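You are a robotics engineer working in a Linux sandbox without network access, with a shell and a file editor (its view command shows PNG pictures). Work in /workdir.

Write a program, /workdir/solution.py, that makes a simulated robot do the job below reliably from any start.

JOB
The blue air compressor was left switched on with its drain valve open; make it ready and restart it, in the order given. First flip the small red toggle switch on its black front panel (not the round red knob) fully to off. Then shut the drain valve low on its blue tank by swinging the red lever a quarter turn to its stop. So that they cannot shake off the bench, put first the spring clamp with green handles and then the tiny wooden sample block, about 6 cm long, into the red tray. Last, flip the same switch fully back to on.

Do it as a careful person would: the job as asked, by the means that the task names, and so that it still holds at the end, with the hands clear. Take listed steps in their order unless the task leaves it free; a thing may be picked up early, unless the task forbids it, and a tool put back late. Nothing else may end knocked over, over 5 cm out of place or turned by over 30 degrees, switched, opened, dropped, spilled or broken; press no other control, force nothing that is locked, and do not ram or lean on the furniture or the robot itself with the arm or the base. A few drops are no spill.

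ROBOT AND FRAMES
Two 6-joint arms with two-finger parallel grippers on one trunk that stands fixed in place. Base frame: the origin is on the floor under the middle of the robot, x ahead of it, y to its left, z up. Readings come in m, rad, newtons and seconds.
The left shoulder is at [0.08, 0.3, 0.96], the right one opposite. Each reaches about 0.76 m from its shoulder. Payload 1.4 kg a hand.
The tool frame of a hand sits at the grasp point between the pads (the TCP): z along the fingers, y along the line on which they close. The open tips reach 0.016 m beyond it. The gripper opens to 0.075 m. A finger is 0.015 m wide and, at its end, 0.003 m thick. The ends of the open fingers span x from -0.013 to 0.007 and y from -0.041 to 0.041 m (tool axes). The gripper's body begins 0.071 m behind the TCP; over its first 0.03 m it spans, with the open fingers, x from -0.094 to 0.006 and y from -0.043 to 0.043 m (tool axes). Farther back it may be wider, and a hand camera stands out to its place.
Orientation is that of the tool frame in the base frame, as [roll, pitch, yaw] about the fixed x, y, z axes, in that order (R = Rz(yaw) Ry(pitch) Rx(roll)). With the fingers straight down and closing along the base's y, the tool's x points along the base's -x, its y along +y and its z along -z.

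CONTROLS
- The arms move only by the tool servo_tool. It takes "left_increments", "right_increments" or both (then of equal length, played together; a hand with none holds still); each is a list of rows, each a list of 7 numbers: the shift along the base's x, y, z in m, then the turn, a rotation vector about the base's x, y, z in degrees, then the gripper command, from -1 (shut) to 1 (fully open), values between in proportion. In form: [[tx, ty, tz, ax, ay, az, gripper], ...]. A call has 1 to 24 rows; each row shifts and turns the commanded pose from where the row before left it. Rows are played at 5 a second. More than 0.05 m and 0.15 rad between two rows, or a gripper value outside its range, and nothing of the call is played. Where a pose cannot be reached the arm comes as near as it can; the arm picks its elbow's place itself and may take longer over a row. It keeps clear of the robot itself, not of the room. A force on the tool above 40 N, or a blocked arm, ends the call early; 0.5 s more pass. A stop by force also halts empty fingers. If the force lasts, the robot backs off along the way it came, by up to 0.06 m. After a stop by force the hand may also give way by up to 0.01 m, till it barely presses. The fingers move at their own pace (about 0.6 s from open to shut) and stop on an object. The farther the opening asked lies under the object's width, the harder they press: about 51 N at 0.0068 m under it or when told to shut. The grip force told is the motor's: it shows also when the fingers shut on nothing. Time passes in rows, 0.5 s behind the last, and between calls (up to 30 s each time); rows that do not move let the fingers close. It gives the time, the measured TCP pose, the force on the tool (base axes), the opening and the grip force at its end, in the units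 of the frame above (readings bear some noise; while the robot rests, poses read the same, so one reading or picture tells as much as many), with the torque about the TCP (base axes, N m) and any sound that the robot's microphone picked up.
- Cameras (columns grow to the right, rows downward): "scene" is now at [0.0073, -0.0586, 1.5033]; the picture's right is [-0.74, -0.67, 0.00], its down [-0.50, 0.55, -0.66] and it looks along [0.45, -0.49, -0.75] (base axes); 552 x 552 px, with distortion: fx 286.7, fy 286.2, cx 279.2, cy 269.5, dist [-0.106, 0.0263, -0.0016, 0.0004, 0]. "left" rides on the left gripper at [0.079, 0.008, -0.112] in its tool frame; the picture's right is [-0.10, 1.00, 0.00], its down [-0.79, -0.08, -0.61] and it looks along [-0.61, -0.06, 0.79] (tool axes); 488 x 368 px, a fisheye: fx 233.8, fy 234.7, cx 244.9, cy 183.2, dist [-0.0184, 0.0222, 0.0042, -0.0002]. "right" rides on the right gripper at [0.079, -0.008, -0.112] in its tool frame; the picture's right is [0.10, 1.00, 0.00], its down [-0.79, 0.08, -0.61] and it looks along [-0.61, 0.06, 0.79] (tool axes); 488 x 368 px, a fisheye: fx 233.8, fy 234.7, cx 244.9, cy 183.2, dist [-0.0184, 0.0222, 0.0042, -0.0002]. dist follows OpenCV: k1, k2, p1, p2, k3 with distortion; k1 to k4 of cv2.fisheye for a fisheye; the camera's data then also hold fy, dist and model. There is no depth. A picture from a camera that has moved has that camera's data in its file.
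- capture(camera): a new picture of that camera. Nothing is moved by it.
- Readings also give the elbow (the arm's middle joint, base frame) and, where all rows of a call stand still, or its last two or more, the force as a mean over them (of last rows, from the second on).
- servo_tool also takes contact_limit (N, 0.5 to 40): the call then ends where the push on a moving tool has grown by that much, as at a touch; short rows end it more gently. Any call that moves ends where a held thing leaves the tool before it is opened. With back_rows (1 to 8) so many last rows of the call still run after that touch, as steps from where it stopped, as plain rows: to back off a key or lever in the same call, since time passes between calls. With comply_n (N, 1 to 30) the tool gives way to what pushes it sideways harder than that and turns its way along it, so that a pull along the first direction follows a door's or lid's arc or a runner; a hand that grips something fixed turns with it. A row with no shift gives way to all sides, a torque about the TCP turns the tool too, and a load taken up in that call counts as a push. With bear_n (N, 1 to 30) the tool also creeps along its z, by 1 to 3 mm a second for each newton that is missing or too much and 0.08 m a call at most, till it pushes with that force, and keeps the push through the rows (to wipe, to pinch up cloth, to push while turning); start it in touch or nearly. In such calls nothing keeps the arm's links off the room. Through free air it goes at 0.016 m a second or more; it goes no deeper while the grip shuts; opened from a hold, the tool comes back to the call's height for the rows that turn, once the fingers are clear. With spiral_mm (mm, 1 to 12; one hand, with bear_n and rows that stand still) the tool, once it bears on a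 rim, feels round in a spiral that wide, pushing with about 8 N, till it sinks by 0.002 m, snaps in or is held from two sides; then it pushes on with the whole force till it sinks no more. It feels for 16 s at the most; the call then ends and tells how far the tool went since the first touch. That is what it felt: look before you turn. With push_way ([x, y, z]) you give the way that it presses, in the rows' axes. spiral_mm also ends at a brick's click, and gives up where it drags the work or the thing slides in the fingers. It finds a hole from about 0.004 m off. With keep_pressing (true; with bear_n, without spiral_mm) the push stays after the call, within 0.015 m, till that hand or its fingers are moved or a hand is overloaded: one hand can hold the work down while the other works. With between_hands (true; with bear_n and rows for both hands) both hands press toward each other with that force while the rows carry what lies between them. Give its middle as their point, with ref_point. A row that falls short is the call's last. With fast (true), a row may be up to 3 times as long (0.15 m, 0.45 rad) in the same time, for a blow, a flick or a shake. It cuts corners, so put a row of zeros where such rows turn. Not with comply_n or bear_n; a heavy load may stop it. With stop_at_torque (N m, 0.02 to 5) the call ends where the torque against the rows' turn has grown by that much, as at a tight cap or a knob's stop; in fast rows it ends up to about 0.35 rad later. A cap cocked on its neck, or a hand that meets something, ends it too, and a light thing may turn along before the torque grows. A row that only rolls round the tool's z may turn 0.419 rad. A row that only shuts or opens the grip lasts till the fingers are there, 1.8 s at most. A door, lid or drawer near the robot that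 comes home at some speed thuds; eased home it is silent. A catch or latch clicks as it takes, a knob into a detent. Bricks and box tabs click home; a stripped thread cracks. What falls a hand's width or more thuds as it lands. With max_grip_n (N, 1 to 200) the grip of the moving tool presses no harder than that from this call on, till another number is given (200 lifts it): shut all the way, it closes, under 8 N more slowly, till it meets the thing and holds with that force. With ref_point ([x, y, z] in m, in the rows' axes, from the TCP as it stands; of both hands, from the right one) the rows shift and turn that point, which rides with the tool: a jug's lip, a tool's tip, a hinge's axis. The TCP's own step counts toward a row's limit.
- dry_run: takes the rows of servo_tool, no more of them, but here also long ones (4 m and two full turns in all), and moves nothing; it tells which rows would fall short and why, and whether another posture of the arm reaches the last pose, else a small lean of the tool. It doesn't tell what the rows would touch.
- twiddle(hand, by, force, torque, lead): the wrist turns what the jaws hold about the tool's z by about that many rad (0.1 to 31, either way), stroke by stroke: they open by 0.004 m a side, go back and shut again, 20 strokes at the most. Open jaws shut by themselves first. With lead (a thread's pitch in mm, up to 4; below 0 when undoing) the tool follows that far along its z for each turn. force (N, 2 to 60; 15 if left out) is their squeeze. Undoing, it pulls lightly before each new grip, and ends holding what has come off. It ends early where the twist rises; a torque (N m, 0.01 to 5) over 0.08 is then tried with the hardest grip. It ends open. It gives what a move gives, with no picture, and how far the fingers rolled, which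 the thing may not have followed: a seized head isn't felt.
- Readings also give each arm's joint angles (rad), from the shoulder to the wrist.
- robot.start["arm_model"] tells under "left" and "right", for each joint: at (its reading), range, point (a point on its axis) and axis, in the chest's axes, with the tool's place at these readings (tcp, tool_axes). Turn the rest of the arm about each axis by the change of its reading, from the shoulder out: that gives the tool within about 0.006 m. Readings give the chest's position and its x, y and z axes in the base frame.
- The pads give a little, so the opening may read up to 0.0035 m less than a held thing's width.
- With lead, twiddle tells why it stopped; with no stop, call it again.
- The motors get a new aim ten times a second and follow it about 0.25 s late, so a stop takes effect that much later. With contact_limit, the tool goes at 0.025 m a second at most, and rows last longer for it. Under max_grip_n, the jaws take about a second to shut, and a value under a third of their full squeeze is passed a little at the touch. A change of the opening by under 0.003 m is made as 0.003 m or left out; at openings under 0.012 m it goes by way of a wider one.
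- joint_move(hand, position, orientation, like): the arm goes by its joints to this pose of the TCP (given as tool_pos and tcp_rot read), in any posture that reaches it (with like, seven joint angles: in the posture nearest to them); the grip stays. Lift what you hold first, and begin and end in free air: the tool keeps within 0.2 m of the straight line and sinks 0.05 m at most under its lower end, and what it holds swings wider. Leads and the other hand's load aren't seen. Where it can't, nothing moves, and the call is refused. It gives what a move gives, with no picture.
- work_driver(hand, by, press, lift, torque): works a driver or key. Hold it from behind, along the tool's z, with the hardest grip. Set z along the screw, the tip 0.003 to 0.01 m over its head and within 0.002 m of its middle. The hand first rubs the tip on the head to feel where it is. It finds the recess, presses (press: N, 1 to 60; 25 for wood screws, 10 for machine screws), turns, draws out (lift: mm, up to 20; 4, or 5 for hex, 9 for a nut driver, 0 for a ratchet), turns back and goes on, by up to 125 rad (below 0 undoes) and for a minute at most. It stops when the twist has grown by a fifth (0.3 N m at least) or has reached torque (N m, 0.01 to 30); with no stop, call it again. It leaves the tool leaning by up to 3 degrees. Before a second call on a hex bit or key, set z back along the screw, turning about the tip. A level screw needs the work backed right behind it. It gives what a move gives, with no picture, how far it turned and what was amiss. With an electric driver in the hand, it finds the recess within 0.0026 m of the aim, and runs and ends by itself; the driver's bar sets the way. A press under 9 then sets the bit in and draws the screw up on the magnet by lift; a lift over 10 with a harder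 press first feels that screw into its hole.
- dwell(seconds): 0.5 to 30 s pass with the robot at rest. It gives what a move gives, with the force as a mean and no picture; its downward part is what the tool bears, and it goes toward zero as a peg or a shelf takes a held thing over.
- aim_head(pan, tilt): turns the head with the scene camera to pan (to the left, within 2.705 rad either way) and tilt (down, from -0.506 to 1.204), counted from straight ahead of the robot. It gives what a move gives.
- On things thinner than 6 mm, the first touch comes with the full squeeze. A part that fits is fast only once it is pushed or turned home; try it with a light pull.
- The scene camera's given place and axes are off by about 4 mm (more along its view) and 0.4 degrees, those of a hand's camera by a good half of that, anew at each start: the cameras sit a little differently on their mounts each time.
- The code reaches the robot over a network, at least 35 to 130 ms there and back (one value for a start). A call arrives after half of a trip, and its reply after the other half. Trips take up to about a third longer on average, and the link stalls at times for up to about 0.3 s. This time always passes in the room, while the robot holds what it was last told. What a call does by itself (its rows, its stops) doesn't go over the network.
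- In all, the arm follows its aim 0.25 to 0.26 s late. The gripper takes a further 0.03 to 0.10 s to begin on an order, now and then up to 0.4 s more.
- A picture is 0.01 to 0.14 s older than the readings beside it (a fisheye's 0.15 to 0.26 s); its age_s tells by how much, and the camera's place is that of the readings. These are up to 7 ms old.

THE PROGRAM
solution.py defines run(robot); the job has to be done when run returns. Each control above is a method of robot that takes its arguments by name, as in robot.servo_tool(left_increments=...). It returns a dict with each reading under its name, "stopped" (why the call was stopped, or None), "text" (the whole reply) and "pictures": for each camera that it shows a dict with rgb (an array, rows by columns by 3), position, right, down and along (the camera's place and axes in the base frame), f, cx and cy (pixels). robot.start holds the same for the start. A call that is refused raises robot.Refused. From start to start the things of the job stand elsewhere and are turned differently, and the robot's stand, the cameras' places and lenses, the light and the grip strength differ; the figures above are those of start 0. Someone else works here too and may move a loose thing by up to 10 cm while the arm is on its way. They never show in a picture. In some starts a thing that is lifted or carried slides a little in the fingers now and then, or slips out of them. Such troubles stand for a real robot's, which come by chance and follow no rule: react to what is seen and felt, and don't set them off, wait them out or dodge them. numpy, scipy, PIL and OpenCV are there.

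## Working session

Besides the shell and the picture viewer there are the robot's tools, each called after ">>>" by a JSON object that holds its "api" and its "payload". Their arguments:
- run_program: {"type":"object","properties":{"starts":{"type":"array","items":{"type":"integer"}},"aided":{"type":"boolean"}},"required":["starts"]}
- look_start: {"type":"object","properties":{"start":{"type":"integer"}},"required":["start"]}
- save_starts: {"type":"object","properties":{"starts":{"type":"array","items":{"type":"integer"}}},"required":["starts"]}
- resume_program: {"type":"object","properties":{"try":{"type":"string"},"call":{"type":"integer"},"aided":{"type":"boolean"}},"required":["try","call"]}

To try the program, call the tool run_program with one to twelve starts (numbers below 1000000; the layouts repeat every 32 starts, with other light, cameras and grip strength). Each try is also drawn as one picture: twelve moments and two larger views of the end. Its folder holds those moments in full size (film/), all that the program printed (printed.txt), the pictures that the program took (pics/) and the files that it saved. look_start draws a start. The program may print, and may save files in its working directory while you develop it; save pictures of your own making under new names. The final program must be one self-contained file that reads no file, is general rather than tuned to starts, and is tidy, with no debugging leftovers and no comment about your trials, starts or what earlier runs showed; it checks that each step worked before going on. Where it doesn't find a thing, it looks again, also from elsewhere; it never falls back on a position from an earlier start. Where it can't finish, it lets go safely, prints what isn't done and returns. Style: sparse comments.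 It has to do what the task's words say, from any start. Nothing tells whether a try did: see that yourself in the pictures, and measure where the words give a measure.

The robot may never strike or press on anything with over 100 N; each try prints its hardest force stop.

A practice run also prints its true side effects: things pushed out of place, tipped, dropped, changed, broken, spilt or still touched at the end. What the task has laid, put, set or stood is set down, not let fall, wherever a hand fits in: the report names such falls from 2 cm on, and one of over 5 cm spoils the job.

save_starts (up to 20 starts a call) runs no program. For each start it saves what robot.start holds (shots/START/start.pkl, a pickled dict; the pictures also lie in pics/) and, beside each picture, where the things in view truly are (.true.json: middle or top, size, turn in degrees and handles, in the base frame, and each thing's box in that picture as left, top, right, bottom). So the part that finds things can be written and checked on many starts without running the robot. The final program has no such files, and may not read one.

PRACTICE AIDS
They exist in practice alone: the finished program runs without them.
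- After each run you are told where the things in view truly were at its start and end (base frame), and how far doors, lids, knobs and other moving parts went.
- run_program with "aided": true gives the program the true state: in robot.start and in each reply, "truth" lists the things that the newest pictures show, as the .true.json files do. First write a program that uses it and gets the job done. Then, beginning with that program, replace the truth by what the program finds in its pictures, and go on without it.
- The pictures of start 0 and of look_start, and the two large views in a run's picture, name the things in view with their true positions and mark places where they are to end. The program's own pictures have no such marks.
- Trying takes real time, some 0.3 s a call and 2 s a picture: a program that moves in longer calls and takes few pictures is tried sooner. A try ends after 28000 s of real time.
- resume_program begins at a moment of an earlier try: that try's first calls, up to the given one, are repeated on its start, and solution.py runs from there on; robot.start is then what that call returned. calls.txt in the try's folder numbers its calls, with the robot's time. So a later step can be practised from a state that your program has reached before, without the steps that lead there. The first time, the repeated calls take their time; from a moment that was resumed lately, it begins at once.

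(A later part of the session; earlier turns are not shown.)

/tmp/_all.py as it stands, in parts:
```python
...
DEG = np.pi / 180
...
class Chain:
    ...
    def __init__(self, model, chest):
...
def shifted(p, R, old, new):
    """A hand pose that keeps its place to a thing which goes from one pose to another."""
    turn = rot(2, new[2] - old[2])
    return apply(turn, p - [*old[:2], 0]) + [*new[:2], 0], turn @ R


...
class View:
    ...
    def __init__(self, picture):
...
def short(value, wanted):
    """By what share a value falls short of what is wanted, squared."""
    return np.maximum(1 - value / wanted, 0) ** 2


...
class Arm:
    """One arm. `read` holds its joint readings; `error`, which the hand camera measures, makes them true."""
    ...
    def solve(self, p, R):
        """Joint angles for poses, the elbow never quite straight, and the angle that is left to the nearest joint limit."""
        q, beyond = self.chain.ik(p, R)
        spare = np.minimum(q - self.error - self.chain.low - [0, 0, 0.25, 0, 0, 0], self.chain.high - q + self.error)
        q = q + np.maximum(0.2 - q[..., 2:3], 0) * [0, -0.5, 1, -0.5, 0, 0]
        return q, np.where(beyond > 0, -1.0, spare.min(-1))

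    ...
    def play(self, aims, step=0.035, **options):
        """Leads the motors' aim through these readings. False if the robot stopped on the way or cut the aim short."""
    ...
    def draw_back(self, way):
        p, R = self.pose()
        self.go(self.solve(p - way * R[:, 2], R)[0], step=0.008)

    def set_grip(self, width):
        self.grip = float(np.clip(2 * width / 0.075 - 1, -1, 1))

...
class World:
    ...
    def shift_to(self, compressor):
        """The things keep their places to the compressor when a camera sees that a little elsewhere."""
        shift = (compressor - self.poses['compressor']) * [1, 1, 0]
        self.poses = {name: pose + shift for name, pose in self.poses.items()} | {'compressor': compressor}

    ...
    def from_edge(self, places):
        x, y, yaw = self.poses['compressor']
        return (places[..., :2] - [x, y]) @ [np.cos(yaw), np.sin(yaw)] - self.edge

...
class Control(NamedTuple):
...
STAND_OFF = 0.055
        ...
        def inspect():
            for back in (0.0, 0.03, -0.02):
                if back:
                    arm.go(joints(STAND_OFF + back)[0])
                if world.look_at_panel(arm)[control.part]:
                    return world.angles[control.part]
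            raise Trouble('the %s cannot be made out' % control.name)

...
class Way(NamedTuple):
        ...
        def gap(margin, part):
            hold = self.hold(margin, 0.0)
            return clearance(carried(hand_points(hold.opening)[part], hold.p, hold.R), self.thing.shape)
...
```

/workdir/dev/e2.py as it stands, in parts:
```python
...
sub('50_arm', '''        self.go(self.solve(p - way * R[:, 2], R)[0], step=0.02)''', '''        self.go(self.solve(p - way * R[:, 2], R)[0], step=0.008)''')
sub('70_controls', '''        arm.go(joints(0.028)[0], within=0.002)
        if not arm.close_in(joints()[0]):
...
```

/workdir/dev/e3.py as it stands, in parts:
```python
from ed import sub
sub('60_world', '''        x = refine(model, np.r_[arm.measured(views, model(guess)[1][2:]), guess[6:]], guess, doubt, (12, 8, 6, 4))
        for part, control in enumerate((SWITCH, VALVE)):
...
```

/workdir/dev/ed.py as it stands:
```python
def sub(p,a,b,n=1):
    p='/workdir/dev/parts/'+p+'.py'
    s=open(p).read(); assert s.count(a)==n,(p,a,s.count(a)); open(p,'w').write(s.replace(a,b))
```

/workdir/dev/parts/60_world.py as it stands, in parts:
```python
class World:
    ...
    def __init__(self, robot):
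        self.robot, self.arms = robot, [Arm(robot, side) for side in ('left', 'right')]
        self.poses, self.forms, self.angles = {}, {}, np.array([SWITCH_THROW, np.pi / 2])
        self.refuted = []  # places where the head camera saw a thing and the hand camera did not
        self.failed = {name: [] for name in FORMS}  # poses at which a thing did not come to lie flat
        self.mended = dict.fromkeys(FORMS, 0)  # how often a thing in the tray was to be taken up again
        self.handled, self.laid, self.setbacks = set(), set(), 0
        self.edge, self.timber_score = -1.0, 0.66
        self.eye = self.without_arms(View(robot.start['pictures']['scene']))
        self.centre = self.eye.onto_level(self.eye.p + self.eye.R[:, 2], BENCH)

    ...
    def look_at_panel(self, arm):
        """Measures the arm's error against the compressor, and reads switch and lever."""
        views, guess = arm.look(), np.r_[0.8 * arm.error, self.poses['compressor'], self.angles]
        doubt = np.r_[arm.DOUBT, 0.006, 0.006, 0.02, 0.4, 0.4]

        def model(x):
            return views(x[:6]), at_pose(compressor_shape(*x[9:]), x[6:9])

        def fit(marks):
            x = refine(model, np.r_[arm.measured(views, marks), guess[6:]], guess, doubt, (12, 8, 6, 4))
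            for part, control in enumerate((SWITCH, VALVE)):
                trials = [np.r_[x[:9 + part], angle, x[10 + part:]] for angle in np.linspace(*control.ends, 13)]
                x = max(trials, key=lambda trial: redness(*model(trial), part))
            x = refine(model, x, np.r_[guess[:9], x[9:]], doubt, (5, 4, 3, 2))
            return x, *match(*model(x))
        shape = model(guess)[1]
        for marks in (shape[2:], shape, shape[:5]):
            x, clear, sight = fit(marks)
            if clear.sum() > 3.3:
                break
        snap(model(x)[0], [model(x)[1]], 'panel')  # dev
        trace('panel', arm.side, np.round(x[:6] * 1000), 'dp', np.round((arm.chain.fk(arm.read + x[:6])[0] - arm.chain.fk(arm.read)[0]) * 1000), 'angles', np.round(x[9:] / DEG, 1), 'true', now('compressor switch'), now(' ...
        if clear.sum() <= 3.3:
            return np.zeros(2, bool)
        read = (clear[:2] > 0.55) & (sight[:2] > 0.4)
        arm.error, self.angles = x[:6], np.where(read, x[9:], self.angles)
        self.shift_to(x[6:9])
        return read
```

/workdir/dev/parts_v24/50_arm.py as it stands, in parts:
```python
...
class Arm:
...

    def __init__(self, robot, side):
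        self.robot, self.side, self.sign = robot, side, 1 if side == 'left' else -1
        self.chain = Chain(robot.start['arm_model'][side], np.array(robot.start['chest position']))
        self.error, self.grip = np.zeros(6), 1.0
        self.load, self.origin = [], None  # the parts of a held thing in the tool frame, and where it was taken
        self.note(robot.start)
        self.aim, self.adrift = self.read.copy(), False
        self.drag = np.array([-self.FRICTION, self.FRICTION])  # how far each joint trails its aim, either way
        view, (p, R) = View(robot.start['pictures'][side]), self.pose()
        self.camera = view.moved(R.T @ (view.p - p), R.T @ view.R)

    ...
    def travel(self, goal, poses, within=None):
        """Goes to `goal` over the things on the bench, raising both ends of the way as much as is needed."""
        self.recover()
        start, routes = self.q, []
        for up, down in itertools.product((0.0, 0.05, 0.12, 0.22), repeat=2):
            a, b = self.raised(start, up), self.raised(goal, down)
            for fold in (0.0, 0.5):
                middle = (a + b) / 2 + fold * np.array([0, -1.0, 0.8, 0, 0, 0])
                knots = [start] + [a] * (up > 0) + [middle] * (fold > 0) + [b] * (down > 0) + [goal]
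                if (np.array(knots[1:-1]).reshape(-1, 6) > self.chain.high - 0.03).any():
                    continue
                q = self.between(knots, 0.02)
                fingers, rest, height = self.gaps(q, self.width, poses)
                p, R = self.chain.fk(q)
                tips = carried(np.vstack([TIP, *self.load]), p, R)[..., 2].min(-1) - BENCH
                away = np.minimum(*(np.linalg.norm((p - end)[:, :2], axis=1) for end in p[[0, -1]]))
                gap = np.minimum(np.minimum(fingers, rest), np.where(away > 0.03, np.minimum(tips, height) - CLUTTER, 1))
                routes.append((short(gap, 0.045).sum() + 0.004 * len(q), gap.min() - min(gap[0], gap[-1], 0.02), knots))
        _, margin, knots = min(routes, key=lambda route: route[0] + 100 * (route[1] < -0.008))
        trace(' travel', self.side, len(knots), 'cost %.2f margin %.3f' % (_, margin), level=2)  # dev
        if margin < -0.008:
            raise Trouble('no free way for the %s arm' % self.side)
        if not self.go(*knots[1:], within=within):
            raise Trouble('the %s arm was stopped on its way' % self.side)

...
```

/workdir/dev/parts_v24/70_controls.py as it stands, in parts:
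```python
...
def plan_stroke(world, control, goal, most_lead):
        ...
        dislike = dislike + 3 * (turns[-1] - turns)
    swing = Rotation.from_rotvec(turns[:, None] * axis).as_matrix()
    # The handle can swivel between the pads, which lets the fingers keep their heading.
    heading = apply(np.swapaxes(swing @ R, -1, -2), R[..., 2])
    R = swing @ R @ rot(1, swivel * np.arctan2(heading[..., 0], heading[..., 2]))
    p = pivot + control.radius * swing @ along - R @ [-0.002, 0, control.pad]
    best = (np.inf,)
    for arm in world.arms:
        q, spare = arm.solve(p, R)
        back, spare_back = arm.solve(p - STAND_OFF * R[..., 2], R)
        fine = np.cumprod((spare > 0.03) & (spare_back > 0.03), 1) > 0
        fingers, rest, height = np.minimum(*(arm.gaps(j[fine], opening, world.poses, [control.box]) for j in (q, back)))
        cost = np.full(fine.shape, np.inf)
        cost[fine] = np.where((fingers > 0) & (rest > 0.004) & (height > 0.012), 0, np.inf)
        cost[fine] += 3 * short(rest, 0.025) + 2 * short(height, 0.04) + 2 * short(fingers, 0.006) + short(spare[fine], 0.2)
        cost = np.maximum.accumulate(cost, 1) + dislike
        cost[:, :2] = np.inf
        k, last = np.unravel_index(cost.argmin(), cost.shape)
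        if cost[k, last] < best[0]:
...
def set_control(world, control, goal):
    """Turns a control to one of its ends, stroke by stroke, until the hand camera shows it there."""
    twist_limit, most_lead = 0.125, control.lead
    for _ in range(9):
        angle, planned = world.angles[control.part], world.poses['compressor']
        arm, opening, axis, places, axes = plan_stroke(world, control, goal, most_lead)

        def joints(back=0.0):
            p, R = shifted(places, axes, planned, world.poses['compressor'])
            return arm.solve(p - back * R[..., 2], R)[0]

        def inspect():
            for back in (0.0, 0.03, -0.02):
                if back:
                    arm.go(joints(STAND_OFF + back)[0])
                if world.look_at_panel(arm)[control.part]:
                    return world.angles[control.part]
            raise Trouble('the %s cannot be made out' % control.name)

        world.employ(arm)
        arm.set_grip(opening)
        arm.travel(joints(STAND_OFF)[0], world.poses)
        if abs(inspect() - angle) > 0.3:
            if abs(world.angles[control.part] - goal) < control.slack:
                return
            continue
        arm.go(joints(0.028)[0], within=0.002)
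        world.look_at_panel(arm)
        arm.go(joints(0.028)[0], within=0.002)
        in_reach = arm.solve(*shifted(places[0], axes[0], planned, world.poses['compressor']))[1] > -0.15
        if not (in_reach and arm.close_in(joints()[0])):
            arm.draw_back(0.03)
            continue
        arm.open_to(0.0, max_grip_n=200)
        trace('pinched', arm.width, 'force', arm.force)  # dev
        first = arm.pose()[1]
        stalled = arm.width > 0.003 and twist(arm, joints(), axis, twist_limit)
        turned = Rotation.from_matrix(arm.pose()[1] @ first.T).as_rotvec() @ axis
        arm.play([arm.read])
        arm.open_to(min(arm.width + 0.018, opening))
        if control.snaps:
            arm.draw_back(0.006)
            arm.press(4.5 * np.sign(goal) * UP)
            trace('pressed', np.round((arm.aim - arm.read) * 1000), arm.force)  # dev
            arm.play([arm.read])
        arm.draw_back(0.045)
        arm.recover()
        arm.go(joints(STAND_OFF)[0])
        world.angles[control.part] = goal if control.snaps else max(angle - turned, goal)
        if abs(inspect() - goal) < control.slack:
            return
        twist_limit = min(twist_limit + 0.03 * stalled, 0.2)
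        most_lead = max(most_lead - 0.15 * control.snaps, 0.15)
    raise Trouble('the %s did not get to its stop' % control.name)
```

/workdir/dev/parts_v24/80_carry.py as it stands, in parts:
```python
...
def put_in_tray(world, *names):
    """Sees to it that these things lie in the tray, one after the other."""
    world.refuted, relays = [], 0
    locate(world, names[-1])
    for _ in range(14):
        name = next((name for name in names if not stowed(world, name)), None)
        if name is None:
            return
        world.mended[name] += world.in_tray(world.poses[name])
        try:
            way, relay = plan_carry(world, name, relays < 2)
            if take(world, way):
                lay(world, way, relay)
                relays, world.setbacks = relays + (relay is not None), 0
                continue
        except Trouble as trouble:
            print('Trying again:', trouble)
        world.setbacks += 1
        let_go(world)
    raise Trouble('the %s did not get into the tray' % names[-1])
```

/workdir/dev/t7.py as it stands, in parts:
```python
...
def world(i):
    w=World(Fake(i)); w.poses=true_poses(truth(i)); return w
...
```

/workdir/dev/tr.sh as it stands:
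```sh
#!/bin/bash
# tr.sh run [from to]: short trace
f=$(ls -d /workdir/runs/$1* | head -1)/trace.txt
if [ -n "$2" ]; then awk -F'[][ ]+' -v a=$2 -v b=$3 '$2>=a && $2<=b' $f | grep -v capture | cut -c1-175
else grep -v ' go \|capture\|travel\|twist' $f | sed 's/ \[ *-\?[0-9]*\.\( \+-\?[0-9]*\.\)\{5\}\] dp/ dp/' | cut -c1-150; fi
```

```bash
cd /workdir; dev/tr.sh 027_start87 | cut -c1-170; dev/tr.sh 027_start56 | cut -c1-150 | grep -v timber
```

```text
[ 10  20.4] spot tray [0.98 0.   0.   0.  ] off 1 3 -0
[ 10  20.4] spot timber [0.75 0.75 0.   0.  ] off 3 0 1
[ 10  20.4] spot timber [0. 0. 0. 0.] 
[ 10  20.4] spot clamp [0.9 0.  0.  0. ] off 3 3 -1
[ 10  20.4] spot block [0.81 0.8  0.   0.  ] off 2 1 0
[ 10  20.4] stroke switch left from 24: cost 1.10 ypr [  0.   2. -90.] sw 0 lead 22 turn 17 open 0.037 gaps [ 2. 41. 61.]
[ 14  44.9] panel left dp [ -1.  -1. -17.] angles [29.8 88.2] true 23.9 90.0 [1.  1.  0.9 1.  0.  0.5 0.7] [1. 1.]
[ 18  48.4] panel left dp [  0.  -0. -18.] angles [26.3 89.7] true 23.9 90.0 [1.  1.  0.9 1.  0.  0.7 0.6] [1. 1.]
[ 25  57.4] pinched 0.0068 force [-0.4 -0.5  0.1]
[ 30  62.3]    ! servo_tool {'heard': 'click'} None
[ 32  65.1] pressed [-3. 37. 27. 83. -8. 18.] [ 1.2 -0.7  2.7]
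[ 37  71.0] panel left dp [  0.  -1. -19.] angles [-25.2  89.2] true -24.0 90.0 [1.  1.  1.  1.  0.  0.6 0.7] [0.9 1. ]
[ 37  71.0] stroke valve right from 89: cost 4.46 ypr [  -5.   12. -112.] sw 1 lead 68 turn 63 open 0.071 gaps [ 3. 12. 12.]
[ 43  88.7] panel right dp [-4.  8.  8.] angles [-25.5  89.7] true -24.0 90.0 [0.8 1.  1.  0.9 1.  0.4 0.5] [1. 1.]
[ 46  91.4] panel right dp [-3.  7.  7.] angles [-25.4  90.5] true -24.0 90.0 [ 0.9  1.   0.9  1.   0.9 -0.4  0.4] [1. 1.]
[ 48  94.6] stroke valve left from 90: cost 4.81 ypr [  -5.    8. -100.] sw 0 lead 81 turn 23 open 0.071 gaps [ 6. 15. 22.]
[ 54 111.2] panel left dp [  0.   1. -17.] angles [-26.2  89.9] true -24.0 90.0 [1.  1.  0.9 0.9 0.9 0.9 0.7] [1. 1.]
[ 58 114.6] panel left dp [ -1.  -1. -19.] angles [-26.4  90.6] true -24.0 90.0 [0.9 1.  1.  0.6 0.8 0.8 0.6] [1. 1.]
[ 64 121.7]    ! servo_tool {'stopped in row 6 (left hand)': 'the force on the tool passed its limit at 47 N (the readings are from after the stop); t
[ 64 121.7] STOPPED stopped in row 6 (left hand): the force on the tool passed its limit at 47 N (the readings are from after the stop); the commanded
[ 65 123.5] stroke valve right from 90: cost 4.64 ypr [   0.   12. -100.] sw 1 lead 80 turn 40 open 0.071 gaps [ 4. 13. 28.]
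[ 72 140.9] panel right dp [-5.  8.  7.] angles [-26.2  90.3] true -24.0 90.0 [0.8 1.  0.9 0.9 0.9 0.6 0.4] [1. 1.]
[ 76 144.5] panel right dp [-2.  7.  9.] angles [-24.5  90. ] true -24.0 90.0 [0.8 1.  1.  1.  0.8 0.5 0.4] [1. 1.]
[ 84 154.4] pinched 0.0525 force [4.8 1.9 1.3]
[ 97 168.5] panel right dp [-3.  6.  8.] angles [-24.6  52.1] true -24.0 54.1 [0.8 1.  0.9 0.9 0.9 0.6 0.5] [1. 1.]
[ 97 168.5] stroke valve left from 52: cost 3.35 ypr [ -10.    8. -100.] sw 0 lead 43 turn 17 open 0.071 gaps [ 5. 14. 18.]
[103 185.2] panel left dp [  2.   3. -17.] angles [-27.3  53.1] true -24.0 54.1 [0.9 1.  0.9 0.8 0.9 0.9 0.7] [1. 1.]
[110 191.5] panel left dp [  1.   2. -18.] angles [-26.9  52.5] true -24.0 54.1 [0.9 1.  1.  0.5 0.8 0.8 0.6] [1. 1.]
[115 197.8] pinched 0.018 force [-14.4   6.2  -0.1]
[124 207.6] panel left dp [  0.   2. -18.] angles [-27.8   4.2] true -24.0 5.5 [1.  1.  0.9 0.8 0.9 0.9 0.6] [1.  0.9]
[124 207.6] stroke valve right from 4: cost 2.21 ypr [ -5.  16. -88.] sw 0 lead 8 turn 17 open 0.062 gaps [ 3.  9. 27.]
[130 224.3] panel right dp [-3.  9.  8.] angles [-26.8   5.9] true -24.0 5.5 [0.9 1.  0.9 1.  0.9 0.5 0.7] [1. 1.]
[137 230.9] panel right dp [-2.  8.  8.] angles [-26.    6.4] true -24.0 5.5 [0.9 1.  1.  1.  0.7 0.4 0.7] [1. 1.]
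[140 234.7] stroke valve left from 6: cost 2.43 ypr [-10.  12. -94.] sw 1 lead 4 turn 11 open 0.063 gaps [ 4. 10. 20.]
[146 251.1] panel left dp [  1.   4. -17.] angles [-28.8   4.7] true -24.0 5.5 [1.  1.  1.  0.6 0.8 0.8 0.6] [1. 1.]
[150 254.5] panel left dp [  1.   5. -18.] angles [-26.1   4.4] true -24.0 5.5 [1.  1.  1.  0.6 0.8 0.6 0.6] [1. 1.]
[154 259.8] pinched 0.0143 force [-1.5  1.4  1.1]
[162 268.2] panel left dp [  0.   5. -18.] angles [-28.2  -0.7] true -24.0 -0.0 [1.  1.  1.  0.7 0.9 0.8 0.6] [1. 1.]
[167 278.2] spot tray [0.98 0.   0.   0.  ] off 1 2 -0
[167 278.2] spot timber [0. 0. 0. 0.] 
[167 278.2] spot block [0.8 0.  0.  0. ] off 2 1 -0
[167 278.2] spot clamp [0.9 0.9 0.  0. ] off 3 3 -1
[167 278.2] carry clamp right cost 2.87 pick 1.62 lay 1.25 (best 0.50) lean -24 tilt -11 width 0.041  
[170 302.6] look clamp right 1.12 []  marks 5 dp [-4.  5. 12.] change [-4.  4.  1.] off -0 7 0
[170 302.6] spot timber [0. 0. 0. 0.] 
[175 310.4] look clamp right 1.11 []  marks 5 dp [-3.  9.  7.] change [ 3.  2. -1.] off 3 9 -1
[175 310.4] spot timber [0. 0. 0. 0.] 
[181 319.5] gripped clamp 0.0687 [ 3.  4. 19.] [4.  3.4 0.4]
[187 329.1] spot tray [0.99 0.   0.   0.  ] off 1 2 -0
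[187 329.1] spot timber [0. 0. 0. 0.] 
[187 329.1] spot block [0.81 0.81 0.8  0.  ] off 114 10 15
[187 329.1] spot clamp [1.   0.99 0.   0.  ] off 2 2 -1
[187 329.1] carry clamp right cost 2.16 pick 1.59 lay 0.57 (best 0.00) lean -24 tilt -11 width 0.041  
[190 353.6] look clamp right 1.11 []  marks 5 dp [-6.  6. 10.] change [-3.  6.  1.] off -1 7 -0
[190 353.6] spot timber [0. 0. 0. 0.] 
[195 361.0] look clamp right 1.12 []  marks 5 dp [-4. 11.  6.] change [ 3.  2. -0.] off 2 9 -1
[195 361.0] spot timber [0. 0. 0. 0.] 
[197 365.6] BLOCKED
[205 374.9] gripped clamp 0.0433 [5. 5. 2.] [-2.  -2.1  2. ]
[206 376.9] lifted clamp 0.0433
[206 376.9] berth [ 0.022 -0.     3.403] 1.42
[210 384.9] look tray right 1.15 []  marks 5 dp [ 5. 10.  5.] change [4. 4. 0.] off 5 6 0
[210 384.9] spot timber [0. 0. 0. 0.] 
[210 384.9] berth [0.015 0.    3.403] 1.53
[219 401.3] down 0.0428 [2. 1. 0.] [9.1 1.  5.7]
[224 406.3] look clamp right 1.00 []  marks 6 dp [6. 7. 5.] change [ 4. -6. -1.] off 3 11 -1
[224 406.3] spot timber [0. 0. 0. 0.] 
[228 420.9] spot tray [0.99 0.   0.   0.  ] off 1 2 -0
[228 420.9] spot timber [0. 0. 0. 0.] 
[228 420.9] spot clamp [0. 0. 0. 0.] 
[228 420.9] spot block [0.8 0.8 0.  0. ] off 2 1 0
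[228 420.9] carry block right cost 0.75 pick 0.70 lay 0.05 (best 0.04) lean -8 tilt 0 width 0.059  
[231 456.6] look block right 1.09 []  marks 6 dp [-5.  8.  6.] change [ 1. -0.  0.] off 3 1 1
[231 456.6] spot timber [0. 0. 0. 0.] 
[235 462.2] look block right 1.03 []  marks 0 dp [-5.  9.  6.] change [ 0. -0.  0.] off 3 1 1
[235 462.2] spot timber [0. 0. 0. 0.] 
[246 475.7] gripped block 0.0592 [1. 1. 2.] [-2.9 -3.3  5.9]
[247 477.7] lifted block 0.0592
[247 477.7] berth [-0.038 -0.045  0.262] 0.05
[250 482.2] look tray right 0.88 []  marks 0 dp [-3.  1. 10.] change [ 0.  1. -0.] off 1 3 -1
[250 482.2] spot timber [0. 0. 0. 0.] 
[252 484.7] look clamp NOT SEEN 0.15
[252 484.7] berth [-0.038 -0.045  0.262] 0.06
[260 495.6] down 0.0592 [ 1. -0.  7.] [-5.3 -1.   6.5]
[265 500.9] look block right 1.07 []  marks 6 dp [-1.  8.  6.] change [-2.  4.  0.] off 2 7 -1
[265 500.9] spot timber [0.77 0.77 0.   0.  ] off 2 0 -1
[265 500.9] stroke switch right from -24: cost 1.11 ypr [  0.   2. -90.] sw 0 lead 26 turn 11 open 0.037 gaps [  3.  67. 129.]
[268 508.9] panel right dp [-9.  6. 10.] angles [-22.3  -0.6] true -24.0 -0.0 [1.  1.  1.  1.  1.  0.5 0.7] [0.8 1. ]
[273 513.5] panel right dp [-7.  7.  9.] angles [-23.7   0. ] true -24.0 -0.0 [1.  1.  0.9 1.  0.  0.4 0.6] [1. 1.]
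[281 522.5] pinched 0.0068 force [-8.  -2.5  0.4]
[285 526.3]    ! servo_tool {'heard': 'click'} None
[287 528.8] pressed [ -0. -27. -25. -54.   3. -14.] [ 0.   0.2 -3.8]
[292 534.3] panel right dp [-6.  8.  9.] angles [26.8  0.1] true 24.0 -0.0 [1.  1.  1.  1.  0.  0.5 0.7] [1. 1.]
[ 11  22.3] spot tray [1. 0. 0. 0.] off -0 -6 0
[ 11  22.3] spot clamp [0.9 0.9 0.  0. ] off -5 -8 0
[ 11  22.3] spot block [0.94 0.93 0.   0.  ] off -1 -6 0
[ 11  22.3] stroke switch left from 24: cost 1.27 ypr [ -5.   2. -85.] sw 0 lead 22 turn 17 open 0.037 gaps [ 2. 48. 68.]
[ 14  41.8] panel left dp [-2. -4. -6.] angles [30.3 89. ] true 23.9 90.0 [1.  1.  0.9 0.9 1.  0.6 0.7] [1. 1.]
[ 17  44.3] panel left dp [-3. -6. -6.] angles [30.4 88.1] true 23.9 90.0 [1.  1.  0.9 1.  0.  0.7 0.6] [1. 1.]
[ 21  49.6] pinched 0.0076 force [-6.7  2.1  0.2]
[ 26  54.3]    ! servo_tool {'heard': 'click'} None
[ 28  57.0] pressed [ -0.  35.  29. 108.   2.  14.] [-0.3  0.7  4.2]
[ 33  62.8] panel left dp [-2. -4. -7.] angles [-25.7  88.8] true -24.0 90.0 [1.  1.  1.  1.  0.  0.6 0.7] [1. 1.]
[ 33  62.8] stroke valve right from 89: cost 4.61 ypr [   0.   12. -106.] sw 1 lead 72 turn 46 open 0.071 gaps [ 4. 11. 20.]
[ 39  79.5] panel right dp [-4.  3. 19.] angles [-22.4  90.4] true -24.0 90.0 [1.  1.  0.9 1.  1.  0.2 0.6] [1. 1.]
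[ 46  86.3] panel right dp [-2.  2. 18.] angles [-24.3  90. ] true -24.0 90.0 [0.9 1.  1.  1.  0.8 0.7 0.3] [1. 1.]
[ 48  89.8] stroke valve left from 90: cost 5.32 ypr [  -5.    8. -100.] sw 0 lead 81 turn 11 open 0.071 gaps [ 6. 21. 22.]
[ 54 106.4] panel left dp [ 1. -1. -5.] angles [-26.3  89. ] true -24.0 90.0 [0.9 1.  0.9 0.8 0.9 0.9 0.5] [1. 1.]
[ 59 110.8] panel left dp [ 2.  0. -5.] angles [-25.2  88.4] true -24.0 90.0 [1.  1.  1.  0.6 0.8 0.8 0.4] [1. 1.]
[ 64 117.8] pinched 0.0524 force [-8.6  3.3  0.7]
[ 72 126.2] panel left dp [ 1. -1. -5.] angles [-26.5  80.2] true -24.0 81.3 [1.  1.  0.9 0.9 0.9 0.9 0.6] [1. 1.]
[ 72 126.2] stroke valve right from 80: cost 4.14 ypr [   0.   12. -100.] sw 1 lead 70 turn 34 open 0.071 gaps [ 4. 14. 28.]
[ 78 143.0] panel right dp [-4.  5. 17.] angles [-25.4  81.4] true -24.0 81.3 [1.  1.  0.9 0.9 0.9 0.7 0.3] [1. 1.]
[ 81 145.7] panel right dp [-2.  6. 19.] angles [-24.9  80.5] true -24.0 81.3 [0.9 1.  1.  0.9 0.8 0.7 0.4] [1. 1.]
[ 85 150.8] stroke valve left from 81: cost 4.70 ypr [  -5.    8. -100.] sw 0 lead 71 turn 11 open 0.071 gaps [ 6. 20. 22.]
[ 91 167.2] panel left dp [ 4.  3. -5.] angles [-26.5  80.1] true -24.0 81.3 [1.  1.  1.  0.7 0.9 0.9 0.5] [1. 1.]
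[ 94 169.6] panel left dp [ 4.  3. -5.] angles [-26.7  81.7] true -24.0 81.3 [1.  1.  1.  0.6 0.8 0.8 0.5] [1. 1.]
[ 99 176.7] pinched 0.0524 force [-7.6  4.7  1.1]
[107 185.0] panel left dp [ 3.  2. -5.] angles [-27.   72.3] true -24.0 72.7 [1.  1.  0.9 0.9 0.9 0.8 0.7] [1. 1.]
[107 185.0] stroke valve left from 72: cost 3.96 ypr [ -10.    8. -106.] sw 0 lead 58 turn 34 open 0.071 gaps [ 5. 13. 13.]
[110 188.9] panel left dp [ 2.  2. -4.] angles [-24.6  72.6] true -24.0 72.7 [1.  1.  0.9 0.9 0.9 0.5 0.7] [1. 1.]
[117 195.2] panel left dp [ 1.  1. -5.] angles [-28.  72.] true -24.0 72.7 [1.  1.  1.  0.6 0.9 0.9 0.5] [1. 1.]
[123 202.1] BLOCKED
[125 205.0] stroke valve left from 72: cost 4.15 ypr [ -10.    8. -100.] sw 0 lead 63 turn 23 open 0.071 gaps [ 5. 13. 21.]
[129 209.1] panel left dp [ 2.  3. -6.] angles [-27.8  71.5] true -24.0 72.7 [1.  1.  0.9 0.7 0.9 0.9 0.6] [1. 1.]
[135 214.8] panel left dp [ 1.  1. -5.] angles [-26.1  71.1] true -24.0 72.7 [1.  1.  1.  0.6 0.8 0.8 0.5] [1. 1.]
[140 221.7] pinched 0.0211 force [-13.4   7.2   0.8]
[150 232.5] panel left dp [-0. -1. -6.] angles [-26.2  41.6] true -24.0 44.0 [1.  1.  1.  0.9 0.9 0.8 0.5] [1.  0.9]
[150 232.5] stroke valve right from 42: cost 3.02 ypr [  -5.   12. -100.] sw 0 lead 33 turn 34 open 0.072 gaps [ 4.  9. 21.]
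[156 249.7] panel right dp [-3.  8. 18.] angles [-26.   44.9] true -24.0 44.0 [0.9 1.  0.9 0.9 1.  0.4 0.5] [1. 1.]
[160 253.5] panel right dp [-2.  9. 17.] angles [-25.4  44.1] true -24.0 44.0 [1.  1.  1.  1.  0.8 0.6 0.5] [1. 1.]
[166 260.8] stroke valve left from 44: cost 3.71 ypr [ -10.    8. -100.] sw 0 lead 36 turn 11 open 0.071 gaps [ 5. 16. 16.]
[172 277.7] panel left dp [ 4.  5. -5.] angles [-28.7  41.9] true -24.0 44.0 [0.9 1.  1.  0.7 0.9 0.8 0.5] [1. 1.]
[175 280.1] panel left dp [ 4.  6. -5.] angles [-25.6  41.6] true -24.0 44.0 [0.9 1.  1.  0.6 0.8 0.8 0.5] [1. 1.]
[179 286.5] pinched 0.014 force [-1.7 -0.4  0.7]
[187 295.7] panel left dp [ 2.  2. -5.] angles [-25.6  -1.5] true -24.0 0.0 [1.  1.  1.  0.9 0.9 0.9 0.5] [1.  0.8]
[192 305.6] spot tray [1. 1. 0. 0.] off -0 -5 1
[192 305.6] spot block [0.95 0.95 0.   0.  ] off -1 -6 0
[192 305.6] spot clamp [0.91 0.   0.   0.  ] off -5 -8 0
[192 305.6] carry clamp right cost 2.39 pick 0.95 lay 1.44 (best 1.35) lean -24 tilt 11 width 0.041  
[195 330.4] look clamp right 1.07 []  marks 6 dp [-10.   5.  15.] change [ 2.  6. -1.] off -3 -2 -1
[199 335.2] look clamp right 0.90 []  marks 5 dp [ 7. 19.  2.] change [ 8.  6. -2.] off 5 4 -2
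[199 335.2] carry clamp right cost 2.99 pick 1.66 lay 1.33 (best 1.26) lean -16 tilt 0 width 0.009  
[202 347.2] look clamp right 1.06 []  marks 5 dp [-5. 12. 13.] change [-5.  4. -0.] off 1 8 -2
[205 350.7] look clamp right 1.05 []  marks 5 dp [ 3. 15.  6.] change [8. 2. 1.] off 9 10 -2
[212 358.7] gripped clamp 0.0103 [1. 0. 2.] [-5.2 -4.1 -0.6]
[213 360.7]    ! servo_tool {'stopped in row 6 (right hand)': 'the held thing left the tool; the commanded pose is now the measured one'} stopped in r
[213 360.7] STOPPED stopped in row 6 (right hand): the held thing left the tool; the commanded pose is now the measured one
[213 360.7] lifted clamp 0.0
[218 368.8] spot tray [0.99 0.99 0.   0.  ] off 0 -6 -0
[218 368.8] spot block [0.96 0.95 0.   0.  ] off -1 -6 0
[218 368.8] spot clamp [0.88 0.85 0.   0.  ] off 4 -4 1
[218 368.8] carry clamp right cost 1.82 pick 0.95 lay 0.87 (best 0.84) lean -24 tilt 11 width 0.041  
[221 391.3] look clamp right 0.96 []  marks 6 dp [-3.  5.  7.] change [ 1. -1. -1.] off 6 -5 1
[225 401.1] look clamp right 0.88 []  marks 5 dp [ 7. 10.  2.] change [ 4.  6. -1.] off 9 0 0
[234 417.5] gripped clamp 0.0432 [-0. -0.  2.] [-3.  -2.9 -0.3]
[235 419.3] lifted clamp 0.0427
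[235 419.3] berth [ 0.022 -0.     3.665] 1.86
[238 428.1] look tray right 0.93 []  marks 5 dp [-2. 10. 12.] change [ 1.  6. -1.] off 1 -0 -1
[238 428.1] berth [ 0.022 -0.     3.665] 1.57
[245 440.8] down 0.0413 [ 1.  0. 10.] [0.6 0.4 4.8]
[250 446.0] look clamp right 0.67 []  marks 6 dp [-1.  6. 10.] change [ -1. -10.   0.] off 0 1 -1
[254 459.0] spot tray [1. 1. 0. 0.] off -0 -5 0
[254 459.0] spot clamp [0. 0. 0. 0.] 
[254 459.0] spot block [0.96 0.96 0.   0.  ] off -1 -6 0
[254 459.0] carry block right cost 1.52 pick 0.70 lay 0.83 (best 0.67) lean -24 tilt 0 width 0.029  
[257 493.7] look block right 1.12 []  marks 6 dp [-8.  1. 10.] change [-1. -0. -0.] off -1 -6 -0
[260 496.7] look block right 1.11 []  marks 6 dp [-6.  2.  8.] change [ 1.  1. -1.] off -1 -5 -1
[265 502.3] gripped block 0.0292 [ 0.  0. -0.] [0.9 0.8 1.9]
[266 504.3] lifted block 0.0292
[266 504.3] berth [-0.022 -0.06   3.665] 0.83
[269 509.4] look tray right 1.03 []  marks 0 dp [-4.  5.  9.] change [ 0.  1. -1.] off -0 -4 -0
[271 510.8] look clamp right 0.68 []  marks 6 dp [-4.  5.  9.] change [-0.  1.  1.] off -1 -3 0
[271 510.8] berth [-0.023 -0.067  3.403] 1.36
[276 518.7] down 0.0292 [ 1.  1. 10.] [-7.3 -2.9  3. ]
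[281 523.7] look block right 1.11 []  marks 6 dp [-1.  5.  8.] change [-2. -1. -1.] off 0 1 -1
[281 523.7] stroke switch right from -24: cost 1.25 ypr [  0.   0. -90.] sw 0 lead 24 turn 11 open 0.037 gaps [  3.  62. 121.]
[285 533.7] panel right dp [-13.  -5.  20.] angles [-20.6   0.4] true -24.0 0.0 [1.  1.  1.  1.  0.  0.3 0.6] [1. 1.]
[292 540.2] panel right dp [-10.  -1.  18.] angles [-23.4   1.2] true -24.0 0.0 [1.  1.  0.9 1.  0.  0.3 0.6] [1. 1.]
[297 546.1] pinched 0.007 force [-4.7  1.   0.8]
[303 552.7]    ! servo_tool {'heard': 'click'} None
[303 552.7] pressed [  3. -41. -18. -66.   4. -15.] [-1.6 -0.4 -2.9]
[308 558.0] panel right dp [-8. -3. 19.] angles [30.   1.4] true 23.0 0.0 [1.  1.  1.  1.  0.  0.7 0.6] [0.9 1. ]
```

```bash
cd /workdir/dev
cat > e4.py <<'E'
from ed import sub
sub('70_controls', '''        q, spare = arm.solve(p, R)
        back, spare_back = arm.solve(p - STAND_OFF * R[..., 2], R)
''', '''        q, spare = arm.solve(p, R)[0], arm.solve(*shifted(p, R, pose, world.seen_from.get(arm, pose)))[1]
        back, spare_back = arm.solve(p - STAND_OFF * R[..., 2], R)
''')
sub('60_world', '''        self.shift_to(x[6:9])
        return read
''', '''        self.shift_to(x[6:9])
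        self.seen_from[arm] = x[6:9]
        return read
''')
sub('60_world', '''        self.refuted = []  #''', '''        self.seen_from = {}  # each arm finds the compressor a few millimetres elsewhere
        self.refuted = []  #''')
sub('60_world', '''[Arm(robot, side) for side''', '''[Arm(robot, side, self.from_edge) for side''')
sub('50_arm', '''    def __init__(self, robot, side):
        self.robot, self.side, self.sign = robot, side, 1 if side == 'left' else -1
''', '''    def __init__(self, robot, side, from_edge):
        self.robot, self.side, self.sign, self.from_edge = robot, side, 1 if side == 'left' else -1, from_edge
''')
sub('50_arm', '''                routes.append((short(gap, 0.045).sum() + 0.004 * len(q), gap.min()''', '''                cost = short(gap, 0.045).sum() + 0.004 * len(q)
                if self.load:  # what slips out of the fingers has to stay on the bench
                    cost += (short(self.from_edge(p), 0.14) * np.maximum(tips, 0) / 0.03).sum()
                routes.append((cost, gap.min()''')
sub('70_controls', '''    for _ in range(9):
        angle, planned''', '''    for _ in range(14):
        if control.snaps and abs(world.angles[control.part] - goal) < control.slack:
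            world.angles[control.part] = -goal
        angle, planned''')
sub('70_controls', '''            arm.play([arm.read])
        arm.draw_back(0.045)
''', '''            arm.set_grip(opening)
            arm.play([arm.read])
        arm.draw_back(0.045)
''')
sub('70_controls', '''        if abs(inspect() - goal) < control.slack:
            return
        twist_limit''', '''        left = (inspect() - goal) * np.sign(np.mean(control.ends) - goal)
        # A long stroke may end just short of the stop; a short one is turned well past it.
        if left < (control.slack if control.snaps or abs(angle - goal) < 0.2 else 0.5 * DEG):
            return
        twist_limit''')
E
python e4.py; cat t59.py; grep -n "Arm(" *.py | head
```

```text
# stroke plans over layouts
from t10 import *
for i in eval(sys.argv[1]):
    w=setup(i); out=[]; lib.trace=lambda *x,**k: out.append(x[0])
    for c,ang,goal in ((SWITCH,(SWITCH_THROW,1.57),-SWITCH_THROW),(SWITCH,(-SWITCH_THROW,0),SWITCH_THROW),(VALVE,(-SWITCH_THROW,1.57),0),(VALVE,(-SWITCH_THROW,1.0),0),(VALVE,(-SWITCH_THROW,.2),0)):
        w.angles=np.array(ang)
        try:
            arm,op,ax,p,R=plan_stroke(w,c,goal,c.lead); m=out[-1].split(); out[-1]='%s %s sp%.2f t%s %s'%(m[2][0],m[6],arm.solve(p,R)[0][:,2].min(),m[m.index('turn')+1],out[-1].split('gaps')[1])
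        except Trouble: out.append('XXX')
    print(i,' | '.join(out),flush=True)
e4.py:15:sub('60_world', '''[Arm(robot, side) for side''', '''[Arm(robot, side, self.from_edge) for side''')
exp3.py:12:    arms = {s: Arm(robot, s) for s in ('left', 'right')}
exp4.py:16:    arms = {s: Arm(robot, s) for s in ('left', 'right')}
exp_resync.py:7:    arm = Arm(R0, side); arm.robot = robot; arm.note(cur); arm.aim = arm.read.copy(); arm.adrift = True
kin.py:36:    L=Arm(s['arm_model']['left'],np.array(s['chest position'])); Rr=Arm(s['arm_model']['right'],np.array(s['chest position']))
t11.py:7:        a=Arm(f,side); p,R=a.chain.fk(a.read); ok=True
t14.py:4:a=Arm(Rb,'right')
```

```bash
cd /workdir; dev/tr.sh 027_start87 58 66;  dev/tr.sh 027_start87 175 206 | cut -c1-170; dev/tr.sh 027_start56 117 125
```

```text
[ 58 114.6] panel left [ 6.  7.  1. 47. 26. 63.] dp [ -1.  -1. -19.] angles [-26.4  90.6] true -24.0 90.0 [0.9 1.  1.  0.6 0.8 0.8 0.6] [1. 1.]
[ 59 116.0]   go l 0 [ 1.6 -0.5 12.7] 1.4 deg moved [ -1.  -5. -19.  -6. -13.  -7.] lag [  2. -10. -12. -10.  -4.  -1.]
[ 60 117.0]   go l 1 [ 1.1 -0.2  5.3] 1.1 deg moved [ -0.   9.   8. -13.  -1.   2.] lag [ 2. 16. 14.  2. -1.  3.]
[ 61 118.1]   go l 2 [-0.2 -0.3 -4.8] 1.1 deg moved [-1. -1.  7. 33.  1. -0.] lag [  3. -16.  16.  -5.   4.   4.]
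[ 62 119.1]   go l 3 [ 0.4  0.4 -3.4] 0.8 deg moved [ 1.  0. -1. -5.  0. -0.] lag [  3. -17.  19. -21.   5.   5.]
[ 63 120.1]   go l 4 [-0.7 -1.  -1. ] 0.2 deg moved [ -1.  -1.   6. -19.   4.   3.] lag [  4. -18.  16. -18.   2.   3.]
[ 64 121.7]    ! servo_tool {'stopped in row 6 (left hand)': 'the force on the tool passed its limit at 47 N (the readings are from after the stop); the commanded pose is now 
[ 64 121.7] STOPPED stopped in row 6 (left hand): the force on the tool passed its limit at 47 N (the readings are from after the stop); the commanded pose is now the measured
[ 65 123.5]   go l 0 [-1.2 -1.7 -0.7] 2.2 deg moved [ -21. -121.  246. -149.    1.  -14.] lag [ -7. -22.  -3.  35. -29.   6.]
[ 65 123.5] stroke valve right from 90: cost 4.64 ypr [   0.   12. -100.] sw 1 lead 80 turn 40 open 0.071 gaps [ 4. 13. 28.]
[ 66 124.8]  travel left 3 cost 1.53 margin -0.000
[175 310.4] look clamp right 1.11 []  marks 5 [ 20. -18.  15. -21.   7. -39.] dp [-3.  9.  7.] change [ 3.  2. -1.] off 3 9 -1
[175 310.4] spot timber [0. 0. 0. 0.] 
[176 313.6]   go r 0 [-2.5 -1.1  5.6] 0.5 deg moved [  -7.   99. -198.  175.  -17.   -9.] lag [  1.  60. -75.  37.  -5.   9.]
[177 314.8]   go r 1 [ -5.9  -4.5 -14. ] 2.4 deg moved [-3. 20. 30. -5. -4.  9.] lag [   3.   72. -105.   53.    0.   14.]
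[178 315.8]   go r 2 [ -6.2  -8.3 -21.7] 3.8 deg moved [ 1. 18. -6. 11. 21.  3.] lag [  3.  66. -99.  58.   5.  10.]
[179 316.9]   go r 3 [-6.2 -6.8 11.7] 0.8 deg moved [ -2. -40. -49.  38. -13.  -4.] lag [  5.  29. -49.  25.  -3.   6.]
[180 317.9]   go r 4 [ -4.4  -3.7 -11.8] 1.8 deg moved [  3.  13.  68. -63.   0.  -0.] lag [   5.   83. -117.   55.   -6.    5.]
[181 319.5]   go r 0 [ 2.8  3.7 18.9] 2.4 deg moved [  0. -35.  62. -99.  -7.  -1.] lag [  4.  35. -67.  38.  -2.   6.]
[181 319.5] gripped clamp 0.0687 [ 3.  4. 19.] [4.  3.4 0.4]
[183 321.6]   go r 0 [ 1.2  0.5 -1.3] 0.1 deg moved [  -1. -170.  -18.    7.   -2.   -1.] lag [  5.  12. -42.  25.  -1.   7.]
[183 321.6]  travel right 3 cost 0.15 margin 0.039
[184 327.0]   go r 0 [ 0.3 -1.8 11.6] 0.4 deg moved [-1313. -1325.  1379.  -721.    -6.   426.] lag [ 6. -5. 11. -7. -2. 13.]
[187 329.1] spot tray [0.99 0.   0.   0.  ] off 1 2 -0
[187 329.1] spot timber [0. 0. 0. 0.] 
[187 329.1] spot block [0.81 0.81 0.8  0.  ] off 114 10 15
[187 329.1] spot clamp [1.   0.99 0.   0.  ] off 2 2 -1
[187 329.1] carry clamp right cost 2.16 pick 1.59 lay 0.57 (best 0.00) lean -24 tilt -11 width 0.041  
[187 329.1]  travel right 3 cost 0.14 margin 0.048
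[188 352.5]   go r 0 [  4.3   0.9 -13.7] 1.9 deg moved [1273. 1148. -967.  544.   -6. -444.] lag [ 15.  21. -10.   6.   5.   6.]
[190 353.6] look clamp right 1.11 []  marks 5 [ 19. -28.  16.  -9.   2. -43.] dp [-6.  6. 10.] change [-3.  6.  1.] off -1 7 -0
[190 353.6] spot timber [0. 0. 0. 0.] 
[190 353.6]  travel right 3 cost 0.28 margin 0.003
[191 358.0]   go r 0 [ -2.2   1.1 -13.5] 1.8 deg moved [  49.  306. -327.  139.   32.   24.] lag [  9.  35. -27.  11.   6.  14.]
[192 358.9]   go r 1 [-0.9  0.  -6.4] 0.6 deg moved [ -6. -34.  42. -30.  -9.   3.] lag [  2.  14. -44.  22.   0.  11.]
[193 359.9]   go r 2 [ 0.4 -1.2 -0. ] 0.4 deg moved [ -1.   1. -25.  18.   6.  -1.] lag [  3.  10. -44.  23.   9.   4.]
[195 361.0] look clamp right 1.12 []  marks 5 [ 24. -23.  28. -32.   8. -32.] dp [-4. 11.  6.] change [ 3.  2. -0.] off 2 9 -1
[195 361.0] spot timber [0. 0. 0. 0.] 
[196 364.4]   go r 0 [ -5.4  -4.8 -22.6] 2.3 deg moved [ -5.  91. -72.  98.  -7. -10.] lag [   2.  114. -186.  108.   -1.    7.]
[197 365.6]   go r 1 [ -6.1  -5.6 -24. ] 3.2 deg moved [ -1.  28. -52.  38.  -2.   3.] lag [   4.  128. -134.  152.    0.   13.]
[197 365.6] BLOCKED
[199 367.7]   go r 0 [-4.8 -2.   1.4] 1.1 deg moved [  6.  29. -48.   5.   7.   6.] lag [   7.   95. -110.    3.   10.   12.]
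[200 368.9]   go r 0 [-3.3 -4.3  0.6] 1.0 deg moved [ -5.  -7.  17. -11.   1.   0.] lag [  4. 104. -71. -13.   9.  10.]
[201 370.0]   go r 1 [-4.4 -1.4  1.3] 1.2 deg moved [  6.  19. -40.  24.   1.  -1.] lag [  4.  94. -84. -52.   7.  10.]
[202 371.3]   go r 2 [6.  4.8 2.2] 2.0 deg moved [ -4. -13.  36. -77.  -5.  -1.] lag [  4.  63. -72. -15.   1.  10.]
[203 372.3]   go r 3 [6.1 4.4 1.7] 1.5 deg moved [  0.  19. -36.  25.   2.  -1.] lag [  5.  79. -70.   4.  11.  11.]
[204 373.4]   go r 4 [4.9 5.3 2.2] 1.8 deg moved [  3. -16.  30. -18.   1.   2.] lag [  2.  62. -70.  35.  10.  10.]
[205 374.9] gripped clamp 0.0433 [5. 5. 2.] [-2.  -2.1  2. ]
[206 376.9]   go r 0 [  0.3  -0.4 -23.3] 2.8 deg moved [   0. -134.  -12.   13.    4.    3.] lag [  4.  10. -51.  17.   5.   6.]
[206 376.9] lifted clamp 0.0433
[206 376.9] berth [ 0.022 -0.     3.403] 1.42
[117 195.2] panel left [10. -3. -9. 37. 29. 43.] dp [ 1.  1. -5.] angles [-28.  72.] true -24.0 72.7 [1.  1.  1.  0.6 0.9 0.9 0.5] [1. 1.]
[118 196.6]   go l 0 [0.1 0.1 2.1] 0.3 deg moved [-0. -2. -3. 15. -8. -5.] lag [  4.  -8. -13.  26.  -8.  -5.]
[119 197.6]   go l 1 [0.7 0.5 1.2] 0.2 deg moved [-0.  2. -4.  6. -5. -4.] lag [ 3. 19. -9. 20. -9. -1.]
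[120 199.2]   go l 0 [-0.7 -1.5  5.7] 0.5 deg moved [  11.  141. -278.  127.   12.    7.] lag [  8.  27. -11.  21.   8.  -1.]
[121 200.1]   go l 0 [ 0.5 -1.5  5.9] 0.6 deg moved [  1.   7. -13.   4.   3.  -1.] lag [ 9. 27.  2. 18.  7. -2.]
[122 201.1]   go l 1 [ 0.2 -1.   6.8] 1.3 deg moved [  1.  -1.   9. -20.   2.  -1.] lag [ 9. 28. 13. 27.  3. -2.]
[123 202.1]   go l 2 [ 0.4 -0.6  6.4] 1.2 deg moved [-1.  0. -1.  3. -6. -1.] lag [10. 29. 18. 41. -5. -1.]
[123 202.1] BLOCKED
[125 205.0]   go l 0 [-0.4  0.6 -4.4] 0.5 deg moved [ -16. -154.  307. -144.  -17.   -1.] lag [ -3. -18.   6.   1.  -6.  -4.]
[125 205.0] stroke valve left from 72: cost 4.15 ypr [ -10.    8. -100.] sw 0 lead 63 turn 23 open 0.071 gaps [ 5. 13. 21.]
```

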